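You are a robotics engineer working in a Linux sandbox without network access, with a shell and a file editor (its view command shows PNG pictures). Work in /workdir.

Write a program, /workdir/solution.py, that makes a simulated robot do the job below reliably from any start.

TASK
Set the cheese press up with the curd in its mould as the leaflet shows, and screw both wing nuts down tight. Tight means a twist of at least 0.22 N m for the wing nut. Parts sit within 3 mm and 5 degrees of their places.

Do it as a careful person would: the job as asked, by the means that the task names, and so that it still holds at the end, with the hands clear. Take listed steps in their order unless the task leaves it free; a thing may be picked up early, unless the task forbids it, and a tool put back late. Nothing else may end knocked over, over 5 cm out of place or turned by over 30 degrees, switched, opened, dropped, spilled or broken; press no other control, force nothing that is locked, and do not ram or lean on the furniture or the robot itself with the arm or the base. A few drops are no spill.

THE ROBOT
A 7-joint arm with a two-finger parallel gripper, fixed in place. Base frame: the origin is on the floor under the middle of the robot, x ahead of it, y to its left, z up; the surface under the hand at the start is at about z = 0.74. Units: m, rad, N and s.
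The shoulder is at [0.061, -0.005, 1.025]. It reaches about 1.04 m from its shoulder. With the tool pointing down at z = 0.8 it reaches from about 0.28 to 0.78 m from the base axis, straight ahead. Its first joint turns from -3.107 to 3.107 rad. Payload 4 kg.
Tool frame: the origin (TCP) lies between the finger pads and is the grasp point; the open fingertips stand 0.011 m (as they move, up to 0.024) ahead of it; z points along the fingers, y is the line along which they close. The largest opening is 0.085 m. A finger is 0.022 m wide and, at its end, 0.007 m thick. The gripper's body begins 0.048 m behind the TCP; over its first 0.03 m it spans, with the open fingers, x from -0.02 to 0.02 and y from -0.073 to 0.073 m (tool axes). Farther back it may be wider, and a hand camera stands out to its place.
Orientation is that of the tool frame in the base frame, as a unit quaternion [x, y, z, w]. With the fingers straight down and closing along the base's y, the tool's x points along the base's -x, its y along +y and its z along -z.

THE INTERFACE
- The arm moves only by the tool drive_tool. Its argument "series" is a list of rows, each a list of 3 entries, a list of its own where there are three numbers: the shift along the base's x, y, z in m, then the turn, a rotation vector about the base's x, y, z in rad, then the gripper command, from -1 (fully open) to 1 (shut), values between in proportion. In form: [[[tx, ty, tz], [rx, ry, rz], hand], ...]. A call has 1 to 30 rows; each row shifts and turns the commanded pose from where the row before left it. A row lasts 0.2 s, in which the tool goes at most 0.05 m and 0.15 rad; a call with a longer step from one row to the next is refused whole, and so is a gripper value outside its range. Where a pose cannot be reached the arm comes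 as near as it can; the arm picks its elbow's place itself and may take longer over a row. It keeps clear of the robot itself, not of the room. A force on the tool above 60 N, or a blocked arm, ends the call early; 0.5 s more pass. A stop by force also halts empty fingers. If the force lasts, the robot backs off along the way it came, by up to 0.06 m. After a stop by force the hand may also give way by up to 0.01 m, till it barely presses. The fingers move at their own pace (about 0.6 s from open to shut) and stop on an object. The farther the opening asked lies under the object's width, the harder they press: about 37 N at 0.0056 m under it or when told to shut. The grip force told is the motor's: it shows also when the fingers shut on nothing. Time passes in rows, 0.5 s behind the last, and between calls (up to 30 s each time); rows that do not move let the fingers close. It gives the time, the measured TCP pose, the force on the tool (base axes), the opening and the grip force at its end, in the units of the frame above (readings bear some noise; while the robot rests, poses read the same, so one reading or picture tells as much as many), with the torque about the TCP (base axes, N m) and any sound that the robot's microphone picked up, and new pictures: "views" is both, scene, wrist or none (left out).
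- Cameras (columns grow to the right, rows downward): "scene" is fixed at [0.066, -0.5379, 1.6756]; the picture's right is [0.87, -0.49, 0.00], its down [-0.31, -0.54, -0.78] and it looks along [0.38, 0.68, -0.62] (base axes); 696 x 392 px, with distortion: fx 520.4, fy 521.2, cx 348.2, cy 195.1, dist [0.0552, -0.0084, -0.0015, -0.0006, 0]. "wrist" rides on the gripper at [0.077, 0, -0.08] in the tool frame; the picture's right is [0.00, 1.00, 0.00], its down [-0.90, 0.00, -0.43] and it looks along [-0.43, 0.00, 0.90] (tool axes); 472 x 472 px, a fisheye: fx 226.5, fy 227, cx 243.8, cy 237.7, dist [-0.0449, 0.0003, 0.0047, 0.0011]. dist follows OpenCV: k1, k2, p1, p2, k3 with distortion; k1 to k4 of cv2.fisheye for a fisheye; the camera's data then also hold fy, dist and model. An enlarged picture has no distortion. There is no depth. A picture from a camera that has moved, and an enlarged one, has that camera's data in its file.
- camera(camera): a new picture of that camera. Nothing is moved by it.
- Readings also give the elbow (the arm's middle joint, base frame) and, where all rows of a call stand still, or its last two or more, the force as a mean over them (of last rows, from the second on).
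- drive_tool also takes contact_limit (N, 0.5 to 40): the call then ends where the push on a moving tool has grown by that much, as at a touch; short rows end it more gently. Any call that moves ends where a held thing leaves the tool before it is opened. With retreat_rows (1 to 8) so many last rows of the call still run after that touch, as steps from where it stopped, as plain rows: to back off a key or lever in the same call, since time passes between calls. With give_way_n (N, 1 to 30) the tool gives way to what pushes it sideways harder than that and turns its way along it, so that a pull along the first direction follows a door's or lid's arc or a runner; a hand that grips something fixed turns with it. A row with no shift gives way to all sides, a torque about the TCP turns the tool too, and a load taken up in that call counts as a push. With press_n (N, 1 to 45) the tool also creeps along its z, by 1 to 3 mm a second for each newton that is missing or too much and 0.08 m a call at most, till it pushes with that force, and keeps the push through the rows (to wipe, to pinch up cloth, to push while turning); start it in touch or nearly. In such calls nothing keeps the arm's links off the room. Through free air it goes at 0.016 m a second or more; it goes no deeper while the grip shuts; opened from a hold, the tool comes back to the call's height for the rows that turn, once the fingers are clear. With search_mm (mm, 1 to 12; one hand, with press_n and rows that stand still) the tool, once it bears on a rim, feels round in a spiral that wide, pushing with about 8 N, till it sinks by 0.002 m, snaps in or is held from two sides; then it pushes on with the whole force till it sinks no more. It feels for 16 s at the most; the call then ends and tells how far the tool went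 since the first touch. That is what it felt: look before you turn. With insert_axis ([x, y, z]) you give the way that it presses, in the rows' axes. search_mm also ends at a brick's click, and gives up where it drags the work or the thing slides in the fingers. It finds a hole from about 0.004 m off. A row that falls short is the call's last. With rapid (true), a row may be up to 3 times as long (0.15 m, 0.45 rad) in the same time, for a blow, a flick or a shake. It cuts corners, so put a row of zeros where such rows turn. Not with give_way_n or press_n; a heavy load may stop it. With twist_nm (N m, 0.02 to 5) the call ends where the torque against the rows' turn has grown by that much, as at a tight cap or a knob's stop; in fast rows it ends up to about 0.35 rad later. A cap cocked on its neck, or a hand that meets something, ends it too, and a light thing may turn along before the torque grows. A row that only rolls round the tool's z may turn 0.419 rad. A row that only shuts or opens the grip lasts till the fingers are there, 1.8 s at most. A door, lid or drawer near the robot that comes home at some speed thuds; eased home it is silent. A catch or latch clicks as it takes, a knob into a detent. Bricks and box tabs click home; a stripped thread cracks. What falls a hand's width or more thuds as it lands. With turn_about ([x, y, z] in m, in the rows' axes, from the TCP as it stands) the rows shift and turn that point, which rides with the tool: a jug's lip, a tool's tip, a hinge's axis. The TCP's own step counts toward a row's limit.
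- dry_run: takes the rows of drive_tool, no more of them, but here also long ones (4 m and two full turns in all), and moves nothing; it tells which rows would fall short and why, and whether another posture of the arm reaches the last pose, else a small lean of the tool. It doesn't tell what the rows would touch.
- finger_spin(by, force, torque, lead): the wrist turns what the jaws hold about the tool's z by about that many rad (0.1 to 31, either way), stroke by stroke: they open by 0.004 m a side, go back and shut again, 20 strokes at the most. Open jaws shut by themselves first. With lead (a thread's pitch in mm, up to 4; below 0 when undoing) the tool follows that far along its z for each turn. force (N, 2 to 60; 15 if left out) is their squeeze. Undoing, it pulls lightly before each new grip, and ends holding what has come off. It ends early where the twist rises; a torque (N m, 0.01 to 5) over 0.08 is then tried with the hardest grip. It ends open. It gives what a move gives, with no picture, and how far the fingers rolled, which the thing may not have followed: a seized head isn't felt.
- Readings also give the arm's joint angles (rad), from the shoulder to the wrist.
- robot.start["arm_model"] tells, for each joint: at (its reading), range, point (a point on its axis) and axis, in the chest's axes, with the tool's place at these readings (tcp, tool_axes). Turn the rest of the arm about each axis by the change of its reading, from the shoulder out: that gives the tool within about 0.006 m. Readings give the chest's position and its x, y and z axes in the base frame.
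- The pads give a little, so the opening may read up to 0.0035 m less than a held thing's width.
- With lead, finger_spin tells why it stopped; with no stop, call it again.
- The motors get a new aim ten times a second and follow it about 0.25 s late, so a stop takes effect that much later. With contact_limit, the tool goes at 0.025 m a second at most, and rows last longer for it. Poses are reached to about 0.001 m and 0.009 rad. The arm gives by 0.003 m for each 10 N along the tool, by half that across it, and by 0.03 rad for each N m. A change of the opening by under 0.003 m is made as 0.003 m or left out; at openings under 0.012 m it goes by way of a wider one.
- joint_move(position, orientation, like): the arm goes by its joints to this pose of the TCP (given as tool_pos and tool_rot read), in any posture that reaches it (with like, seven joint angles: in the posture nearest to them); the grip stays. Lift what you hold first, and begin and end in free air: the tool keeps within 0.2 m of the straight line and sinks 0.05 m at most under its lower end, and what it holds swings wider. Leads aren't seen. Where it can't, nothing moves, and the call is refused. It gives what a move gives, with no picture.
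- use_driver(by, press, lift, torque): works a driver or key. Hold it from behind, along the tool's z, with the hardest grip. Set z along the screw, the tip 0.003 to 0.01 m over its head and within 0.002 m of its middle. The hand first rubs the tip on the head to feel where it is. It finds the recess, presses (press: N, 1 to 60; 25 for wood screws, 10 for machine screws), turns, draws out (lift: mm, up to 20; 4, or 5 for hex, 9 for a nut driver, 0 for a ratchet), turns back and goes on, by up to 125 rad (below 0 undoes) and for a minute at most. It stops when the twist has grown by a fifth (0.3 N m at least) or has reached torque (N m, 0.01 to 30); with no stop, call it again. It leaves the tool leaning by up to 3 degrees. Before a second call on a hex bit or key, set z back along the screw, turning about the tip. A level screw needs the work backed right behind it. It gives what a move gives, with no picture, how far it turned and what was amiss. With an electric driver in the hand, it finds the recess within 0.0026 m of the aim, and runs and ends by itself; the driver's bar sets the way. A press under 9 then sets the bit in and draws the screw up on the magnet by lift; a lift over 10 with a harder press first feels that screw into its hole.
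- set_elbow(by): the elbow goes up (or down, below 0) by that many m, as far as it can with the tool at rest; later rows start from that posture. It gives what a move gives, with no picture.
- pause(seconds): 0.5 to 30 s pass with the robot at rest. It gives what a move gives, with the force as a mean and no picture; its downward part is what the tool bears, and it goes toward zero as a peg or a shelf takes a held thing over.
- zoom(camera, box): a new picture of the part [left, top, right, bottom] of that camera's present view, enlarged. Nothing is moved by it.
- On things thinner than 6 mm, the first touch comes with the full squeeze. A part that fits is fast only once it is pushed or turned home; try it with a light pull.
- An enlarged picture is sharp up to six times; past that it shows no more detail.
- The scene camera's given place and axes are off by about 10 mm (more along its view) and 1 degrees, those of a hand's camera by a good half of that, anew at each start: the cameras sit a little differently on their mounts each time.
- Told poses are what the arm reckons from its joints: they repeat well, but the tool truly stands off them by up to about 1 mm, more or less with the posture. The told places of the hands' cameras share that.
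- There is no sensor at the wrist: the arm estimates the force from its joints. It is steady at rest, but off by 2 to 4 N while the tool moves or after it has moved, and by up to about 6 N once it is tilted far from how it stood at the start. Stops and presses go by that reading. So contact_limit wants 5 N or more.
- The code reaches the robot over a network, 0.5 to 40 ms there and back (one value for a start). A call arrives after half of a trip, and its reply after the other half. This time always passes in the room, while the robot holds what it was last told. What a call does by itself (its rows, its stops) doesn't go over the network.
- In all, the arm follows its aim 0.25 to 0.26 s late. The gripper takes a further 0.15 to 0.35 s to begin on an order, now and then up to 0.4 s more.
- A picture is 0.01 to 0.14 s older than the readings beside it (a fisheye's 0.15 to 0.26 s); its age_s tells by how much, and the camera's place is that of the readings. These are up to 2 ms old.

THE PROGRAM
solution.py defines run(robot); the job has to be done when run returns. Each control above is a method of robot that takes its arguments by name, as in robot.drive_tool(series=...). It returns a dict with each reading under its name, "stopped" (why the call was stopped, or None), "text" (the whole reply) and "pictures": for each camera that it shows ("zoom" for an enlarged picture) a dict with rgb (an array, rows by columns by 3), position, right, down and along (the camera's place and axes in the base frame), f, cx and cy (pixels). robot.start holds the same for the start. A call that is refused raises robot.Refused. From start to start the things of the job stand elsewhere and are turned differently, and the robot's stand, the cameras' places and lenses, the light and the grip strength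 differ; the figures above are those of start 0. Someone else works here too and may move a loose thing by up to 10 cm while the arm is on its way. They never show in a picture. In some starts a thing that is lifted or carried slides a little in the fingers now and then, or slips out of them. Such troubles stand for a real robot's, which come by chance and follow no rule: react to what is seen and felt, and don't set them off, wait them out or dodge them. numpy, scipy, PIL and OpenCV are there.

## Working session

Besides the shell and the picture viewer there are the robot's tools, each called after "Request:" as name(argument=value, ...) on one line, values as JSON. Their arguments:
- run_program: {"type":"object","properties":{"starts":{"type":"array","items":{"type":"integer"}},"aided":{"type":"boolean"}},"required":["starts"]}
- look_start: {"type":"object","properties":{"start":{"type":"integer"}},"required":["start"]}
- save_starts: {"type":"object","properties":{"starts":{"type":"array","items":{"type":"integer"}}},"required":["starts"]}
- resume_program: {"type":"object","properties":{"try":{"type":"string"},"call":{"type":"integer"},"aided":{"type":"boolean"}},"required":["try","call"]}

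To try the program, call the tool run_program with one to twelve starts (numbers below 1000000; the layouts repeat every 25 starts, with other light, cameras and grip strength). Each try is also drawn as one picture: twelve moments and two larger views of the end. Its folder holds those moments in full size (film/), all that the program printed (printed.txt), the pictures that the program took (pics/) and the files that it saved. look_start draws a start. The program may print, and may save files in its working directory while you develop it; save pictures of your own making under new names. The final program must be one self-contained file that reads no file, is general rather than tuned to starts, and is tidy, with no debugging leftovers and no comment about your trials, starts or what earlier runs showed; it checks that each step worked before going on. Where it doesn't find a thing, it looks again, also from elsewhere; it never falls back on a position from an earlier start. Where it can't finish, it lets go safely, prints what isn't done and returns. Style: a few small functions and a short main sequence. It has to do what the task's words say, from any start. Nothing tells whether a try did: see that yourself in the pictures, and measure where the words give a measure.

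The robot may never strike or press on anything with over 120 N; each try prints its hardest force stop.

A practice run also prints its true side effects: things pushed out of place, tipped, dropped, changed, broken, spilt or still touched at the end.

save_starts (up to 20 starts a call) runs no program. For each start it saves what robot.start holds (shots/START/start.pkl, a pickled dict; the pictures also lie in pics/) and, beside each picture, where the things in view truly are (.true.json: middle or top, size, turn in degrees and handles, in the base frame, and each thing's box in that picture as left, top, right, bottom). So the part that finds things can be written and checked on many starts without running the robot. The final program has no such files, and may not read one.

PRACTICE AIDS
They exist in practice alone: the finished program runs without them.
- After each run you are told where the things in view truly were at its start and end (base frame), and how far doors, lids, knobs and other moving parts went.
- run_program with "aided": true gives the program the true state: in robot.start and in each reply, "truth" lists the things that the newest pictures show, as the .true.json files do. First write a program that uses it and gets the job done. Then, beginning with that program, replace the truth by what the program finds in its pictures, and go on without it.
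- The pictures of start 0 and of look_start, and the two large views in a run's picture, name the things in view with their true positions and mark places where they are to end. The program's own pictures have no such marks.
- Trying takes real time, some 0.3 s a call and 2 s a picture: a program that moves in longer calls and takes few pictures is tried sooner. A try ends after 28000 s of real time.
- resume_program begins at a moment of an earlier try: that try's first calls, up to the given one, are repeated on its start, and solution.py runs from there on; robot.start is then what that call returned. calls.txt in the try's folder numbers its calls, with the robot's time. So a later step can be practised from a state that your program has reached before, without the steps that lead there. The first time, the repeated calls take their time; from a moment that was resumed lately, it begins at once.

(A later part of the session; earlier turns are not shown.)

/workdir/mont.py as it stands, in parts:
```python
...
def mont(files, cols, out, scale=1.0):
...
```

View /tmp/a.png

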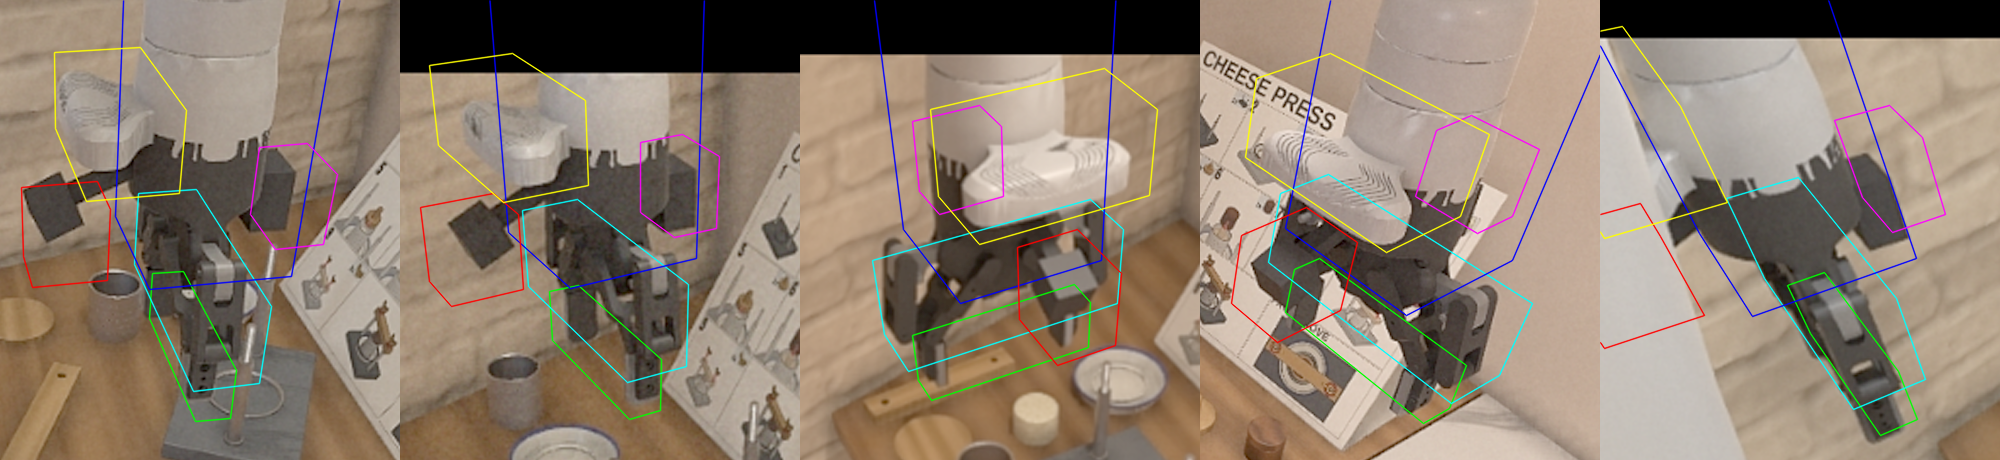

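```bash
cd /workdir; mkdir -p src; python3 - <<'E'
import pickle,glob,numpy as np
from scipy.spatial.transform import Rotation as Rot
P=[];W=[]
for f in glob.glob('runs/*/log.pkl'):
    for p in pickle.load(open(f,'rb')):
        if 'tag' in p:
            R=np.array([p['right'],p['down'],p['along']]).T
            P.append(R.T@(p['tool_pos']-p['position'])); W.append(p['tool_R'].T@R)
P=np.array(P); W=np.mean(W,0); print(len(P),P.mean(0),P.std(0)); print(W, np.degrees(np.arctan2(-W[0,2],W[2,2])), -W@P.mean(0))
E
cat > src/a_base.py <<'E'
"""Sets the cheese press up as its leaflet shows and screws both wing nuts down tight.

Poses are 4 x 4 matrices in the base frame. A part's own frame has its origin under its middle
and its z along its axis. Units: m, rad, N.
"""
import itertools

import cv2
import numpy as np
from scipy import ndimage
from scipy.optimize import least_squares
from scipy.spatial.transform import Rotation

TABLE = 0.74
SHOULDER = np.array([0.06, 0.0, 1.025])
UPPER_ARM, FOREARM, HAND_LENGTH = 0.421, 0.314, 0.31
WIDEST = 0.085
X, Y, Z = np.eye(3)


class Trouble(Exception):
    """A step could not be done."""


# ---------------------------------------------------------------- geometry

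def frame(place=(0, 0, 0), turn=(0, 0, 0)):
    pose = np.eye(4)
    pose[:3, :3] = Rotation.from_rotvec(turn).as_matrix()
    pose[:3, 3] = place
    return pose


def apply(pose, points):
    return np.asarray(points) @ pose[:3, :3].T + pose[:3, 3]


def shifted(pose, by):
    return frame(by) @ pose


def turn_of(pose):
    return Rotation.from_matrix(pose[:3, :3]).as_rotvec()


def wrap(angle):
    return (angle + np.pi) % (2 * np.pi) - np.pi


def heading(angle):
    return np.array([np.cos(angle), np.sin(angle), 0.0])


def bearing(point):
    """The direction in which the point lies from the shoulder."""
    return np.arctan2(point[1] - SHOULDER[1], point[0] - SHOULDER[0])


def swing(start, end):
    """The shortest turn that takes one direction to another."""
    axis = np.cross(start, end)
    size = np.linalg.norm(axis)
    return axis / max(size, 1e-9) * np.arctan2(size, np.dot(start, end))


def hand_pose(place, yaw, lean=(0, 0, 0)):
    """Fingers down with the camera toward yaw, then leant by a rotation vector."""
    return frame(place, lean) @ frame(turn=yaw * Z) @ frame(turn=np.pi * X)


def lean_toward(direction, angle):
    return np.cross(-Z, heading(direction)) * angle


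def lean_and_yaw(pose):
    lean = swing(-Z, pose[:3, 2])
    side = frame(turn=-lean)[:3, :3] @ pose[:3, 0]
    return lean, np.arctan2(side[1], side[0])


def fingertip(opening):
    """How far the fingertips stand ahead of the TCP; the fingers swing on links."""
    return np.sqrt(0.0572 ** 2 - (opening / 2 - 0.006) ** 2) - 0.0329


inverse = np.linalg.inv


E
cat > src/b_arm.py <<'E'
# ---------------------------------------------------------------- the arm

def route(start, goal, roll, step=0.04, turn=0.14):
    """Poses along a straight line; the wrist, now at roll, turns the way that avoids its end stop."""
    (lean0, yaw0), (lean1, yaw1) = lean_and_yaw(start), lean_and_yaw(goal)
    here, there = start[:3, 3], goal[:3, 3]
    if abs(wrap(yaw1 - yaw0)) < 0.2:
        yaw1 = yaw0 + wrap(yaw1 - yaw0)
    else:
        yaw0 = bearing(here) + roll + wrap(yaw0 - bearing(here) - roll)
        yaw1 = bearing(there) + wrap(yaw1 - bearing(there))
    rows = max(np.linalg.norm(there - here) / step, (abs(yaw1 - yaw0) + np.linalg.norm(lean1 - lean0)) / turn)
    return [hand_pose(here + t * (there - here), yaw0 + t * (yaw1 - yaw0), lean0 + t * (lean1 - lean0))
            for t in np.linspace(0, 1, int(rows) + 2)]


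class Arm:
    """Drives the tool and keeps track of the pose and the opening that were asked for."""

    def __init__(self, robot):
        self.robot = robot
        self.reading = robot.start
        self.aim = self.pose
        self.opening = WIDEST

    @property
    def pose(self):
        return frame(self.reading["tool_pos"], Rotation.from_quat(self.reading["tool_rot"]).as_rotvec())

    @property
    def roll(self):
        return self.reading["joint angles"][6]

    def follow(self, poses, **limits):
        """Runs through the poses; returns why it ended early, or None."""
        hand = float(np.clip(1 - 2 * self.opening / WIDEST, -1, 1))
        for first in range(0, len(poses), 30):
            rows = []
            for pose in poses[first:first + 30]:
                rows.append([list(pose[:3, 3] - self.aim[:3, 3]), list(turn_of(pose @ inverse(self.aim))), hand])
                self.aim = pose
            self.reading = self.robot.drive_tool(series=rows, **limits)
            why = self.reading["stopped"] or ("out of reach" if "out of reach" in self.reading["text"] else None)
            if why:
                self.aim = self.pose
                return why
        return None

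    def move(self, goal, step=0.04, **limits):
        return self.follow(route(self.aim, goal, self.roll, step)[1:], **limits)

    def grip(self, opening):
        self.opening = opening
        self.follow([self.aim])
        return self.reading["width"]


E
cat > src/c_view.py <<'E'
# ---------------------------------------------------------------- pictures

MOUNT = frame([0.0769, 0, -0.0811], -0.4451 * Y) @ frame(turn=np.pi / 2 * Z)


class View:
    """An enlarged picture of the hand camera, with the tool's pose at that moment."""

    def __init__(self, picture):
        axes = np.array([picture["right"], picture["down"], picture["along"]]).T
        self.tool = frame(picture["position"], Rotation.from_matrix(axes).as_rotvec()) @ inverse(MOUNT)
        self.focal, self.centre = picture["f"], np.array([picture["cx"], picture["cy"]])
        self.rgb = cv2.GaussianBlur(picture["rgb"].astype(np.float32), (0, 0), 0.8)
        self.raw = picture


class Eye:
    """The hand camera, with its true place on the hand once that is measured."""

    def __init__(self, robot, arm):
        self.robot, self.arm = robot, arm
        self.lens = robot.start["pictures"]["wrist"]
        self.mount = MOUNT

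    def look(self, point, radius):
        """An enlarged picture of a ball of that radius round the point."""
        ray = apply(inverse(self.arm.pose @ self.mount), point)
        off_axis = np.arctan2(np.hypot(*ray[:2]), ray[2])
        bent = off_axis * np.polyval([*self.lens["dist"][::-1], 1], off_axis ** 2)
        middle = self.lens["f"] * bent * ray[:2] / max(np.hypot(*ray[:2]), 1e-9) + [self.lens["cx"], self.lens["cy"]]
        half = max(30, self.lens["f"] * np.arctan2(radius, np.linalg.norm(ray)))
        middle = np.clip(middle, half, np.array(self.lens["rgb"].shape[1::-1]) - 1 - half)
        box = [int(edge) for edge in (*(middle - half), *(middle + half))]
        return View(self.robot.zoom(camera="wrist", box=box)["pictures"]["zoom"])


E
cat > exp.py <<'E'
def run(robot):
    import pickle
    np.set_printoptions(precision=4, suppress=True)
    arm=Arm(robot); eye=Eye(robot,arm); L={}
    sc=robot.start['pictures']['scene']; c=sc['position']+sc['along']*(TABLE-sc['position'][2])/sc['along'][2]
    az=bearing(c); S=SHOULDER*[1,1,0]
    def mv(T):
        w=arm.move(T); e=arm.pose[:3,3]-T[:3,3]
        print(w,np.round(e*1e3,1),np.round(turn_of(arm.pose@inverse(T))*1e3),arm.reading['joint angles'])
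    def keep(k,v): L.setdefault(k,[]).append(v.raw)
    for da in (-.3,.25):
        b=az+da; mv(hand_pose(S+.47*heading(b)+1.07*Z,b,lean_toward(b,.445)))
        mid=S+.6*heading(az)+TABLE*Z
        keep('wide',eye.look(mid,.75))
        for i in (-1,1):
            for j in (-1,1): keep('survey',eye.look(mid+.15*i*heading(az)+.17*j*heading(az+np.pi/2),.25))
    T=[t for t in robot.start['truth'] if t['name']=='press base'][0]; P=np.array(T['centre']); P[2]=.76; b=bearing(P)
    for roll,lean,D in ((0,.65,.24),(-1.7,.3,.22),(0,.25,.21),(1.3,.3,.22),(2.5,.3,.25)):
        H=hand_pose(P,b+roll,lean_toward(b,lean))@frame(-D*Z); mv(H)
        keep('base',eye.look(P+.02*Z,.125)); keep('ring',eye.look(P,.055))
    b=az; mv(hand_pose(S+.45*heading(b)+1.0*Z,b-1))
    for w in (.06,.02):
        L.setdefault('w',[]).append(arm.grip(w)); keep('finger',eye.look(apply(arm.pose,[.011,0,.01]),w/2+.02))
    L['truth']=robot.start['truth']
    pickle.dump(L,open('data.pkl','wb'))
E
cat src/[abc]_*.py exp.py > solution.py
```

```text
63 [0.0001793  0.03446061 0.10612536] [0.00025035 0.00036304 0.00015924]
[[ 2.31503646e-04 -9.02542086e-01 -4.30617813e-01]
 [ 1.00000078e+00  5.70048476e-04 -6.68081261e-04]
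 [ 8.57894879e-04 -4.30612782e-01  9.02535596e-01]] 25.506744374590344 [ 0.07680158 -0.00012805 -0.08094288]
```

Request:
run_program(starts=[25,34], aided=true)

```text
start 25: the program ran to its end; ended at 31 s after 32 calls; force stops 0; side effects: none; picture: runs/013_start25/film.png
truly, at the start (base frame, m): press base middle [0.631, 0.327, 0.816], turned 69.0 degrees; whey dish middle [0.654, 0.563, 0.751], turned 24.0 degrees; cheese mould middle [0.531, 0.499, 0.77], turned 93.0 degrees; curd middle [0.53, 0.576, 0.759], turned 83.0 degrees; follower disc middle [0.663, 0.083, 0.758], turned -93.0 degrees; pusher block middle [0.747, 0.079, 0.758], turned 134.0 degrees; press bar middle [0.445, 0.359, 0.749], turned -131.0 degrees; thick washer middle [0.504, 0.23, 0.744], turned 14.0 degrees; thick washer middle [0.43, 0.23, 0.744], turned -140.0 degrees; wing nut middle [0.705, 0.149, 0.748], turned -6.0 degrees; wing nut middle [0.579, 0.175, 0.748], turned -180.0 degrees; curd board middle [0.433, 0.5, 0.744], turned 90.0 degrees
truly, at the end (base frame, m): press base middle [0.631, 0.327, 0.816], turned 69.0 degrees; whey dish middle [0.654, 0.563, 0.751], turned 24.0 degrees; cheese mould middle [0.531, 0.499, 0.77], turned 93.0 degrees; curd middle [0.53, 0.576, 0.759], turned 83.0 degrees; follower disc middle [0.663, 0.083, 0.758], turned -93.0 degrees; pusher block middle [0.747, 0.079, 0.758], turned 134.0 degrees; press bar middle [0.445, 0.359, 0.749], turned -131.0 degrees; thick washer middle [0.504, 0.23, 0.744], turned 14.0 degrees; thick washer middle [0.43, 0.23, 0.744], turned -140.0 degrees; wing nut middle [0.705, 0.149, 0.748], turned -6.0 degrees; wing nut middle [0.579, 0.175, 0.748], turned -180.0 degrees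; curd board middle [0.433, 0.5, 0.744], turned 90.0 degrees
None [ 1.  -0.5 -1.3] [-2. -2. -0.] [0.815, 0.084, 0.417, 1.803, -0.065, 0.817, 0.068]
None [ 1.8 -0.8 -1.3] [ 1. -1. -3.] [1.082, 0.086, 0.11, 1.796, -0.021, 0.813, 0.024]
None [ 0.7 -0.5 -1.3] [-1.  2. -6.] [0.579, 0.276, 0.077, 2.131, -0.253, 0.089, 0.246]
None [-0.5  0.6 -1.3] [-2.  3. -4.] [0.962, 0.602, 0.744, 1.463, -0.538, 0.962, -1.299]
None [-0.1  1.  -0.5] [-1. -3. -3.] [0.705, 0.6, 0.321, 1.347, -0.23, 0.976, 0.164]
None [ 0.6  1.5 -0.1] [-1.  3.  3.] [0.52, 0.532, 0.002, 1.435, -0.003, 0.876, 1.306]
None [0.6 1.1 0.9] [ 0. -2. -4.] [0.342, 0.506, -0.288, 1.408, 0.194, 0.951, 2.353]
None [ 0.6  0.7 -0.8] [ 2. -0. -1.] [1.03, 0.389, 0.422, 1.553, -0.168, 1.234, -0.84]

start 34: the program ran to its end; ended at 30 s after 32 calls; force stops 0; side effects: none; picture: runs/013_start34/film.png
truly, at the start (base frame, m): press base middle [0.312, -0.576, 0.816], turned 180.0 degrees; whey dish middle [0.487, -0.667, 0.751], turned 179.0 degrees; cheese mould middle [0.399, -0.45, 0.77], turned 157.0 degrees; curd middle [0.468, -0.545, 0.759], turned -112.0 degrees; follower disc middle [0.251, -0.702, 0.758], turned 98.0 degrees; pusher block middle [0.319, -0.464, 0.758], turned 21.0 degrees; press bar middle [0.579, -0.478, 0.749], turned 94.0 degrees; thick washer middle [0.174, -0.577, 0.744], turned -161.0 degrees; thick washer middle [0.295, -0.405, 0.744], turned 2.0 degrees; wing nut middle [0.065, -0.481, 0.748], turned 145.0 degrees; wing nut middle [0.071, -0.384, 0.748], turned -19.0 degrees; tea towel middle [-0.107, -0.569, 0.76], its own corners [[-0.119, -0.41, 0.741], [-0.169, -0.56, 0.741], [-0.022, -0.665, 0.741], [-0.061, -0.613, 0.768]], 20% lying open
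truly, at the end (base frame, m): press base middle [0.312, -0.576, 0.816], turned 180.0 degrees; whey dish middle [0.487, -0.667, 0.751], turned 179.0 degrees; cheese mould middle [0.399, -0.45, 0.77], turned 157.0 degrees; curd middle [0.468, -0.545, 0.759], turned -112.0 degrees; follower disc middle [0.251, -0.702, 0.758], turned 98.0 degrees; pusher block middle [0.319, -0.464, 0.758], turned 21.0 degrees; press bar middle [0.579, -0.478, 0.749], turned 94.0 degrees; thick washer middle [0.174, -0.577, 0.744], turned -161.0 degrees; thick washer middle [0.295, -0.405, 0.744], turned 2.0 degrees; wing nut middle [0.065, -0.481, 0.748], turned 145.0 degrees; wing nut middle [0.071, -0.384, 0.748], turned -19.0 degrees; curd board middle [0.5, -0.433, 0.744], turned 0.0 degrees
None [-0.   0.3  0.1] [-1.  2.  1.] [-1.45, 0.094, -0.192, 1.784, 0.031, 0.82, -0.023]
None [-0.5  0.1  0.7] [-0.  0. -7.] [-1.194, 0.113, -0.52, 1.775, 0.101, 0.824, -0.093]
None [-0.8  0.5  0.6] [-1. -4. -1.] [-1.265, 0.218, -0.115, 2.213, 0.342, 0.063, -0.333]
None [-1.6  1.   0.5] [-0.  0.  1.] [-1.035, 0.461, 0.194, 1.56, -0.133, 0.833, -1.587]
None [-1.9  1.1  0.7] [1. 1. 2.] [-1.316, 0.541, -0.246, 1.45, 0.171, 0.92, -0.126]
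None [-1.6  1.2  1.1] [ 4.  0. -2.] [-1.525, 0.529, -0.569, 1.536, 0.398, 0.881, 0.99]
None [-1.5  0.8  1.4] [-1. -0.  4.] [-1.71, 0.569, -0.897, 1.506, 0.588, 1.012, 2.053]
None [-0.7 -0.3  0.1] [-2. -4. -4.] [-1.08, 0.38, -0.147, 1.541, 0.056, 1.222, -1.049]
```

```bash
cd /workdir && ls && ls src runs shots && cat src/a_base.py src/b_arm.py src/c_view.py exp.py
```

```text
cal0.npy
core0.py
exp.py
lst.py
mont.py
pics
runs
shots
sol_next.py
solution.py
src
start0
t1.py
t2.py
t3.py
t4.py
t5.py
vis0.py
x.pkl
runs:
002_start0
003_start0
004_start3
005_start3
006_start3
007_start3
008_start3
009_start3
010_start3
011_start3
012_start3
013_start25
013_start34

shots:
0
1
10
11
12
2
3
4
5
6
7
8
9

src:
a_base.py
b_arm.py
c_view.py
"""Sets the cheese press up as its leaflet shows and screws both wing nuts down tight.

Poses are 4 x 4 matrices in the base frame. A part's own frame has its origin under its middle
and its z along its axis. Units: m, rad, N.
"""
import itertools

import cv2
import numpy as np
from scipy import ndimage
from scipy.optimize import least_squares
from scipy.spatial.transform import Rotation

TABLE = 0.74
SHOULDER = np.array([0.06, 0.0, 1.025])
UPPER_ARM, FOREARM, HAND_LENGTH = 0.421, 0.314, 0.31
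WIDEST = 0.085
X, Y, Z = np.eye(3)


class Trouble(Exception):
    """A step could not be done."""


# ---------------------------------------------------------------- geometry

def frame(place=(0, 0, 0), turn=(0, 0, 0)):
    pose = np.eye(4)
    pose[:3, :3] = Rotation.from_rotvec(turn).as_matrix()
    pose[:3, 3] = place
    return pose


def apply(pose, points):
    return np.asarray(points) @ pose[:3, :3].T + pose[:3, 3]


def shifted(pose, by):
    return frame(by) @ pose


def turn_of(pose):
    return Rotation.from_matrix(pose[:3, :3]).as_rotvec()


def wrap(angle):
    return (angle + np.pi) % (2 * np.pi) - np.pi


def heading(angle):
    return np.array([np.cos(angle), np.sin(angle), 0.0])


def bearing(point):
    """The direction in which the point lies from the shoulder."""
    return np.arctan2(point[1] - SHOULDER[1], point[0] - SHOULDER[0])


def swing(start, end):
    """The shortest turn that takes one direction to another."""
    axis = np.cross(start, end)
    size = np.linalg.norm(axis)
    return axis / max(size, 1e-9) * np.arctan2(size, np.dot(start, end))


def hand_pose(place, yaw, lean=(0, 0, 0)):
    """Fingers down with the camera toward yaw, then leant by a rotation vector."""
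    return frame(place, lean) @ frame(turn=yaw * Z) @ frame(turn=np.pi * X)


def lean_toward(direction, angle):
    return np.cross(-Z, heading(direction)) * angle


def lean_and_yaw(pose):
    lean = swing(-Z, pose[:3, 2])
    side = frame(turn=-lean)[:3, :3] @ pose[:3, 0]
    return lean, np.arctan2(side[1], side[0])


def fingertip(opening):
    """How far the fingertips stand ahead of the TCP; the fingers swing on links."""
    return np.sqrt(0.0572 ** 2 - (opening / 2 - 0.006) ** 2) - 0.0329


inverse = np.linalg.inv


# ---------------------------------------------------------------- the arm

def route(start, goal, roll, step=0.04, turn=0.14):
    """Poses along a straight line; the wrist, now at roll, turns the way that avoids its end stop."""
    (lean0, yaw0), (lean1, yaw1) = lean_and_yaw(start), lean_and_yaw(goal)
    here, there = start[:3, 3], goal[:3, 3]
    if abs(wrap(yaw1 - yaw0)) < 0.2:
        yaw1 = yaw0 + wrap(yaw1 - yaw0)
    else:
        yaw0 = bearing(here) + roll + wrap(yaw0 - bearing(here) - roll)
        yaw1 = bearing(there) + wrap(yaw1 - bearing(there))
    rows = max(np.linalg.norm(there - here) / step, (abs(yaw1 - yaw0) + np.linalg.norm(lean1 - lean0)) / turn)
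    return [hand_pose(here + t * (there - here), yaw0 + t * (yaw1 - yaw0), lean0 + t * (lean1 - lean0))
            for t in np.linspace(0, 1, int(rows) + 2)]


class Arm:
    """Drives the tool and keeps track of the pose and the opening that were asked for."""

    def __init__(self, robot):
        self.robot = robot
        self.reading = robot.start
        self.aim = self.pose
        self.opening = WIDEST

    @property
    def pose(self):
        return frame(self.reading["tool_pos"], Rotation.from_quat(self.reading["tool_rot"]).as_rotvec())

    @property
    def roll(self):
        return self.reading["joint angles"][6]

    def follow(self, poses, **limits):
        """Runs through the poses; returns why it ended early, or None."""
        hand = float(np.clip(1 - 2 * self.opening / WIDEST, -1, 1))
        for first in range(0, len(poses), 30):
            rows = []
            for pose in poses[first:first + 30]:
                rows.append([list(pose[:3, 3] - self.aim[:3, 3]), list(turn_of(pose @ inverse(self.aim))), hand])
                self.aim = pose
            self.reading = self.robot.drive_tool(series=rows, **limits)
            why = self.reading["stopped"] or ("out of reach" if "out of reach" in self.reading["text"] else None)
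            if why:
                self.aim = self.pose
                return why
        return None

    def move(self, goal, step=0.04, **limits):
        return self.follow(route(self.aim, goal, self.roll, step)[1:], **limits)

    def grip(self, opening):
        self.opening = opening
        self.follow([self.aim])
        return self.reading["width"]


# ---------------------------------------------------------------- pictures

MOUNT = frame([0.0769, 0, -0.0811], -0.4451 * Y) @ frame(turn=np.pi / 2 * Z)


class View:
    """An enlarged picture of the hand camera, with the tool's pose at that moment."""

    def __init__(self, picture):
        axes = np.array([picture["right"], picture["down"], picture["along"]]).T
        self.tool = frame(picture["position"], Rotation.from_matrix(axes).as_rotvec()) @ inverse(MOUNT)
        self.focal, self.centre = picture["f"], np.array([picture["cx"], picture["cy"]])
        self.rgb = cv2.GaussianBlur(picture["rgb"].astype(np.float32), (0, 0), 0.8)
        self.raw = picture


class Eye:
    """The hand camera, with its true place on the hand once that is measured."""

    def __init__(self, robot, arm):
        self.robot, self.arm = robot, arm
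        self.lens = robot.start["pictures"]["wrist"]
        self.mount = MOUNT

    def look(self, point, radius):
        """An enlarged picture of a ball of that radius round the point."""
        ray = apply(inverse(self.arm.pose @ self.mount), point)
        off_axis = np.arctan2(np.hypot(*ray[:2]), ray[2])
        bent = off_axis * np.polyval([*self.lens["dist"][::-1], 1], off_axis ** 2)
        middle = self.lens["f"] * bent * ray[:2] / max(np.hypot(*ray[:2]), 1e-9) + [self.lens["cx"], self.lens["cy"]]
        half = max(30, self.lens["f"] * np.arctan2(radius, np.linalg.norm(ray)))
        middle = np.clip(middle, half, np.array(self.lens["rgb"].shape[1::-1]) - 1 - half)
        box = [int(edge) for edge in (*(middle - half), *(middle + half))]
        return View(self.robot.zoom(camera="wrist", box=box)["pictures"]["zoom"])


def run(robot):
    import pickle
    np.set_printoptions(precision=4, suppress=True)
    arm=Arm(robot); eye=Eye(robot,arm); L={}
    sc=robot.start['pictures']['scene']; c=sc['position']+sc['along']*(TABLE-sc['position'][2])/sc['along'][2]
    az=bearing(c); S=SHOULDER*[1,1,0]
    def mv(T):
        w=arm.move(T); e=arm.pose[:3,3]-T[:3,3]
        print(w,np.round(e*1e3,1),np.round(turn_of(arm.pose@inverse(T))*1e3),arm.reading['joint angles'])
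    def keep(k,v): L.setdefault(k,[]).append(v.raw)
    for da in (-.3,.25):
        b=az+da; mv(hand_pose(S+.47*heading(b)+1.07*Z,b,lean_toward(b,.445)))
        mid=S+.6*heading(az)+TABLE*Z
        keep('wide',eye.look(mid,.75))
        for i in (-1,1):
            for j in (-1,1): keep('survey',eye.look(mid+.15*i*heading(az)+.17*j*heading(az+np.pi/2),.25))
    T=[t for t in robot.start['truth'] if t['name']=='press base'][0]; P=np.array(T['centre']); P[2]=.76; b=bearing(P)
    for roll,lean,D in ((0,.65,.24),(-1.7,.3,.22),(0,.25,.21),(1.3,.3,.22),(2.5,.3,.25)):
        H=hand_pose(P,b+roll,lean_toward(b,lean))@frame(-D*Z); mv(H)
        keep('base',eye.look(P+.02*Z,.125)); keep('ring',eye.look(P,.055))
    b=az; mv(hand_pose(S+.45*heading(b)+1.0*Z,b-1))
    for w in (.06,.02):
        L.setdefault('w',[]).append(arm.grip(w)); keep('finger',eye.look(apply(arm.pose,[.011,0,.01]),w/2+.02))
    L['truth']=robot.start['truth']
    pickle.dump(L,open('data.pkl','wb'))
```

```bash
cd /workdir && cat core0.py vis0.py mont.py lst.py; nproc; free -g
```

```text
import numpy as np, cv2, pickle
from scipy.spatial.transform import Rotation as Rot
np.set_printoptions(precision=4, suppress=True, linewidth=160)
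UP=np.array([0,0,1.])
def down(a):
    return np.array([[np.cos(a),np.sin(a),0],[np.sin(a),-np.cos(a),0],[0,0,-1.]]).T
def rv(v): return Rot.from_rotvec(v).as_matrix()
def wrap(a): return (a+np.pi)%(2*np.pi)-np.pi
def split(R):
    v=np.cross([0,0,-1.],R[:,2]); n=np.linalg.norm(v); l=v/max(n,1e-9)*np.arctan2(n,-R[2,2]); x=rv(-l)@R[:,0]
    return l,np.arctan2(x[1],x[0])
def unit(a): return np.array([np.cos(a),np.sin(a),0])
def azi(p): return np.arctan2(p[1],p[0]-0.06)
def pose(a,d=0,lean=0): return rv(np.cross([0,0,-1.],unit(d))*lean)@down(a)
class Arm:
    def __init__(s,robot):
        s.r=robot; s.last=robot.start if 'tool_pos' in robot.start else robot.pause(seconds=.5); s.hand=-1; s.sc=None; s.log=[]
        s.lens=dict(f=226.5,fy=227,cx=243.8,cy=237.7,dist=[-0.0449,0.0003,0.0047,0.0011])
    @property
    def p(s): return np.array(s.last['tool_pos'])
    @property
    def R(s): return Rot.from_quat(s.last['tool_rot']).as_matrix()
    def call(s,name,quiet=False,**k):
        r=getattr(s.r,name)(**k)
        if 'tool_pos' in r: s.last=r
        if not quiet: print(name,{a:b for a,b in k.items() if a!='series'},'|',' '.join(l for l in r['text'].split('\n') if not l.startswith(('chest','joints allow','tool_rot','elbow','joint angles','time','mean'))).replace('tool_pos','p').replace('wrist_','').replace('joint angles','q').replace('gripper_force','g'))
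        return r
    def go(s,p=None,R=None,step=0.04,turn=0.14,hold=0,**k):
        p=s.p if p is None else np.array(p); R=s.R if R is None else R
        d=p-s.p; w=Rot.from_matrix(R@s.R.T).as_rotvec()
        n=int(max(1,np.ceil(np.linalg.norm(d)/step),np.ceil(np.linalg.norm(w)/turn)))
        rows=[[list(d/n),list(w/n),s.hand]]*n+[[[0,0,0],[0,0,0],s.hand]]*hold
        for i in range(0,len(rows),30):
            r=s.call('drive_tool',series=rows[i:i+30],**k)
            if r['stopped']: break
        return r
    def fly(s,p,R,step=0.04,hold=0,**k):
        p=np.array(p,float); l0,a0=split(s.R); l1,a1=split(R)
        az=lambda q:np.arctan2(q[1],q[0]-0.06)
        j7=s.last['joint angles'][6]
        a0=j7+wrap(a0-az(s.p)-j7)+az(s.p); a1=wrap(a1-az(p))+az(p)
        n=int(max(1,np.ceil(np.linalg.norm(p-s.p)/step),np.ceil((abs(a1-a0)+np.linalg.norm(l1-l0))/0.14)))
        Rs=[rv(l0+(l1-l0)*t)@down(a0+(a1-a0)*t) for t in np.linspace(0,1,n+1)]
        rows=[[list((p-s.p)/n),list(Rot.from_matrix(b@a.T).as_rotvec()),s.hand] for a,b in zip(Rs,Rs[1:])]+[[[0,0,0],[0,0,0],s.hand]]*hold
        for i in range(0,len(rows),30):
            r=s.call('drive_tool',series=rows[i:i+30],**k)
            if r['stopped']: break
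        return r
    def tell(s,*names):
        r=s.r.camera(camera='wrist')
        for t in r['truth']:
            if t['name'] in names: print('   TRUTH',t['name'],t['centre'],t['yaw'],t['tilt'],t['foot_top_z'])
        return r['truth']
    def scene(s,P,rad):
        s.sc=s.sc or s.r.camera(camera='scene')['pictures']['scene']; p=s.sc; v=np.array([p['right'],p['down'],p['along']])@(np.array(P)-p['position']); u=p['f']*v[:2]/v[2]+[p['cx'],p['cy']]; h=p['f']*rad/v[2]
        return s.r.zoom(camera='scene',box=[int(u[0]-h),int(u[1]-h),int(u[0]+h),int(u[1]+h)])
    def grip(s,w,n=1,**k):
        s.hand=float(np.clip(1-2*w/0.085,-1,1))
        return s.call('drive_tool',series=[[[0,0,0],[0,0,0],s.hand]]*n,**k)
    def cam(s):
        Rc=s.R@np.array([[0,1,0],[-0.9028,0,-0.43],[-0.43,0,0.9028]]).T
        return s.p+s.R@[0.077,0,-0.081],Rc
    def shot(s,P,rad,tag=''):
        c,Rc=s.cam(); v=Rc.T@(np.array(P)-c)
        th=np.arctan2(np.hypot(*v[:2]),v[2]); k=s.lens['dist']
        td=th*(1+k[0]*th**2+k[1]*th**4+k[2]*th**6+k[3]*th**8)
        u=np.array([s.lens['cx'],s.lens['cy']])+s.lens['f']*td*v[:2]/max(1e-9,np.hypot(*v[:2]))
        h=s.lens['f']*rad/np.linalg.norm(v)
        box=[int(np.clip(x,0,471)) for x in (u[0]-h,u[1]-h,u[0]+h,u[1]+h)]
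        r=s.r.zoom(camera='wrist',box=box)
        pic=r['pictures']['zoom']; pic=dict(pic,tag=tag,tool_pos=s.p,tool_R=s.R,joints=s.last['joint angles'],keys=list(r.keys()),P=np.array(P))
        s.log.append(pic); print('shot',len(s.log)-1,tag,box,pic['rgb'].shape,pic['f'])
        return pic
    def save(s): pickle.dump(s.log,open('log.pkl','wb'))
def truth(robot):
    T={}
    for t in robot.start['truth']: T.setdefault(t['name'],[]).append(t)
    return T
def tip(w): return 0.024-0.05688+np.sqrt(0.0572**2-(w/2-0.006)**2)
import numpy as np, cv2, pickle
from scipy.spatial.transform import Rotation as Rot
from scipy.optimize import least_squares
np.set_printoptions(precision=4, suppress=True, linewidth=160)
def rv(v): return Rot.from_rotvec(v).as_matrix()
def rz(a): return rv([0,0,a])
def campose(p,cal):
    R=np.array([p['right'],p['down'],p['along']]).T
    u,_,v=np.linalg.svd(R); R=u@v
    return p['position']+R@cal[:3], R@rv(cal[3:6])
def proj(p,cal,X):
    c,R=campose(p,cal); v=(X-c)@R
    return p['f']*v[...,:2]/v[...,2:]+[p['cx'],p['cy']]
def onplane(p,cal,uv,z):
    c,R=campose(p,cal); uv=np.array(uv,float)
    d=np.concatenate([(uv-[p['cx'],p['cy']])/p['f'],np.ones(uv.shape[:-1]+(1,))],-1)@R.T
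    return c+d*((z-c[2])/d[...,2:])
def circle(r,z,n=60,x=0,y=0):
    a=np.arange(n)*2*np.pi/n
    return np.c_[x+r*np.cos(a),y+r*np.sin(a),np.full(n,z)], np.c_[np.cos(a),np.sin(a),0*a]
def ortho(p,cal,c,half,res,yaw=0):
    g=np.arange(-half,half,res); X,Y=np.meshgrid(g,-g)
    P=np.stack([X,Y,0*X],-1)@rz(yaw).T+c
    uv=proj(p,cal,P).astype(np.float32)
    return cv2.remap(p['rgb'],uv[...,0],uv[...,1],cv2.INTER_CUBIC)
def find(p,cal,P,N,w,pol=0):
    if 'sm' not in p: p['sm']=cv2.GaussianBlur(p['rgb'].astype(np.float32),(0,0),1.0)
    uv=proj(p,cal,P); T=np.cross(N,[0,0,1]); t=proj(p,cal,P+1e-4*T)-uv; n=np.c_[t[:,1],-t[:,0]]; n/=np.linalg.norm(n,axis=1)[:,None]
    n*=np.sign(((proj(p,cal,P+1e-4*N)-uv)*n).sum(1))[:,None]
    s=np.arange(-w,w+.01,.5); q=(uv[:,None]+n[:,None]*s[:,None]).astype(np.float32)
    pr=cv2.remap(p['sm'],q[...,0],q[...,1],cv2.INTER_CUBIC,borderMode=cv2.BORDER_REPLICATE)
    g=np.gradient(pr,axis=1); m=np.linalg.norm(g,axis=2) if pol==0 else -pol*g.sum(2)
    k=np.clip(m.argmax(1),1,len(s)-2); i=np.arange(len(k)); a,b,c=m[i,k-1],m[i,k],m[i,k+1]
    off=s[k]+.25*np.clip((a-c)/(a-2*b+c-1e-9),-1,1)
    ok=(b>1.5)&(uv>3).all(1)&(uv<468).all(1)&(k>1)&(k<len(s)-2)
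    return uv+n*off[:,None],n,ok
def fit(model,x0,ws,free=None,prior=None):
    x=np.array(x0,float); free=np.arange(len(x)) if free is None else np.array(free)
    for w in ws:
        obs=[find(p,cal,P,N,w,pol) for p,cal,P,N,pol in model(x)]
        def res(y):
            z=x.copy(); z[free]=y
            r=[(((proj(p,cal,P)-q)*n).sum(1)*ok) for (p,cal,P,N,pol),(q,n,ok) in zip(model(z),obs)]
            if prior is not None: r.append(prior(z))
            return np.concatenate(r)
        s=least_squares(res,x[free],loss='cauchy',f_scale=max(.7,w/6),x_scale=1e-3,diff_step=None); x[free]=s.x
    return x,s.fun
def draw(model,x):
    out={}
    for p,cal,P,N,pol in model(x):
        im=out.setdefault(id(p),p['rgb'][...,::-1].copy())
        for u in proj(p,cal,P): cv2.circle(im,tuple(int(round(a*16)) for a in u),10,(0,255,0),-1,cv2.LINE_AA,4)
    return list(out.values())
import sys, cv2, numpy as np
def mont(files, cols, out, scale=1.0):
    ims=[cv2.imread(f) if isinstance(f,str) else f for f in files]
    if scale!=1: ims=[cv2.resize(i,None,fx=scale,fy=scale,interpolation=cv2.INTER_AREA if scale<1 else cv2.INTER_CUBIC) for i in ims]
    h=max(i.shape[0] for i in ims); w=max(i.shape[1] for i in ims)
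    rows=(len(ims)+cols-1)//cols
    M=np.zeros((rows*h,cols*w,3),np.uint8)
    for k,i in enumerate(ims):
        M[k//cols*h:k//cols*h+i.shape[0],k%cols*w:k%cols*w+i.shape[1]]=i
    cv2.imwrite(out,M)
if __name__=='__main__':
    mont(sys.argv[4:],int(sys.argv[2]),sys.argv[1],float(sys.argv[3]))
import json,pickle,sys,os
for s in sorted(map(int,os.listdir('shots'))):
    st=pickle.load(open(f'shots/{s}/start.pkl','rb'))
    print('== start',s, st['tool_pos'], st['tool_rot'], st['joint angles'], st['chest position'], st['pictures']['scene']['position'])
    seen={}
    for c in ('scene','wrist'):
        for t in json.load(open(f'shots/{s}/pics/000_{c}.true.json'))['things']:
            seen[(t['name'],tuple(t['centre']))]=t
    for t in seen.values():
        print('  ',t['name'],t['centre'],t.get('size'),t.get('yaw'),t.get('tilt'),t.get('foot_top_z'))
2
               total        used        free      shared  buff/cache   available
Mem:               3           0           3           0           0           3
Swap:              0           0           0
```

View /workdir/start0/pics/000_scene.png

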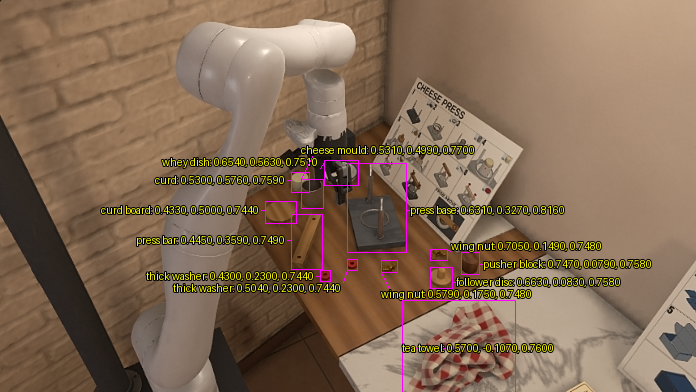

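```bash
cd /workdir && cat runs/013_start25/printed.txt | head -30; cat > show.py <<'E'
import pickle,sys,numpy as np
from mont import mont
L=pickle.load(open(sys.argv[1],'rb'))
keys=sys.argv[4:]
ims=[p['rgb'][...,::-1].copy() for k in keys for p in L[k]]
mont(ims,int(sys.argv[2]),'pics/m.png',float(sys.argv[3]))
for k in keys: print(k,[(round(p['f']),round(p['cx']),round(p['cy']),p['rgb'].shape) for p in L[k]])
E
python3 show.py runs/013_start25/data.pkl 4 0.8 wide finger survey
```

```text
None [ 1.  -0.5 -1.3] [-2. -2. -0.] [0.815, 0.084, 0.417, 1.803, -0.065, 0.817, 0.068]
None [ 1.8 -0.8 -1.3] [ 1. -1. -3.] [1.082, 0.086, 0.11, 1.796, -0.021, 0.813, 0.024]
None [ 0.7 -0.5 -1.3] [-1.  2. -6.] [0.579, 0.276, 0.077, 2.131, -0.253, 0.089, 0.246]
None [-0.5  0.6 -1.3] [-2.  3. -4.] [0.962, 0.602, 0.744, 1.463, -0.538, 0.962, -1.299]
None [-0.1  1.  -0.5] [-1. -3. -3.] [0.705, 0.6, 0.321, 1.347, -0.23, 0.976, 0.164]
None [ 0.6  1.5 -0.1] [-1.  3.  3.] [0.52, 0.532, 0.002, 1.435, -0.003, 0.876, 1.306]
None [0.6 1.1 0.9] [ 0. -2. -4.] [0.342, 0.506, -0.288, 1.408, 0.194, 0.951, 2.353]
None [ 0.6  0.7 -0.8] [ 2. -0. -1.] [1.03, 0.389, 0.422, 1.553, -0.168, 1.234, -0.84]
wide [(110, 236, 236, (472, 472, 3)), (110, 236, 236, (472, 472, 3))]
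finger [(446, 237, 126, (472, 472, 3)), (814, 239, 72, (472, 472, 3))]
survey [(343, 200, 202, (472, 472, 3)), (190, 407, 64, (472, 472, 3)), (172, 369, 369, (472, 472, 3)), (110, 236, 236, (472, 472, 3)), (186, 74, 74, (472, 472, 3)), (327, 309, 199, (472, 472, 3)), (208, 26, 446, (472, 472, 3)), (110, 236, 236, (472, 472, 3))]
```

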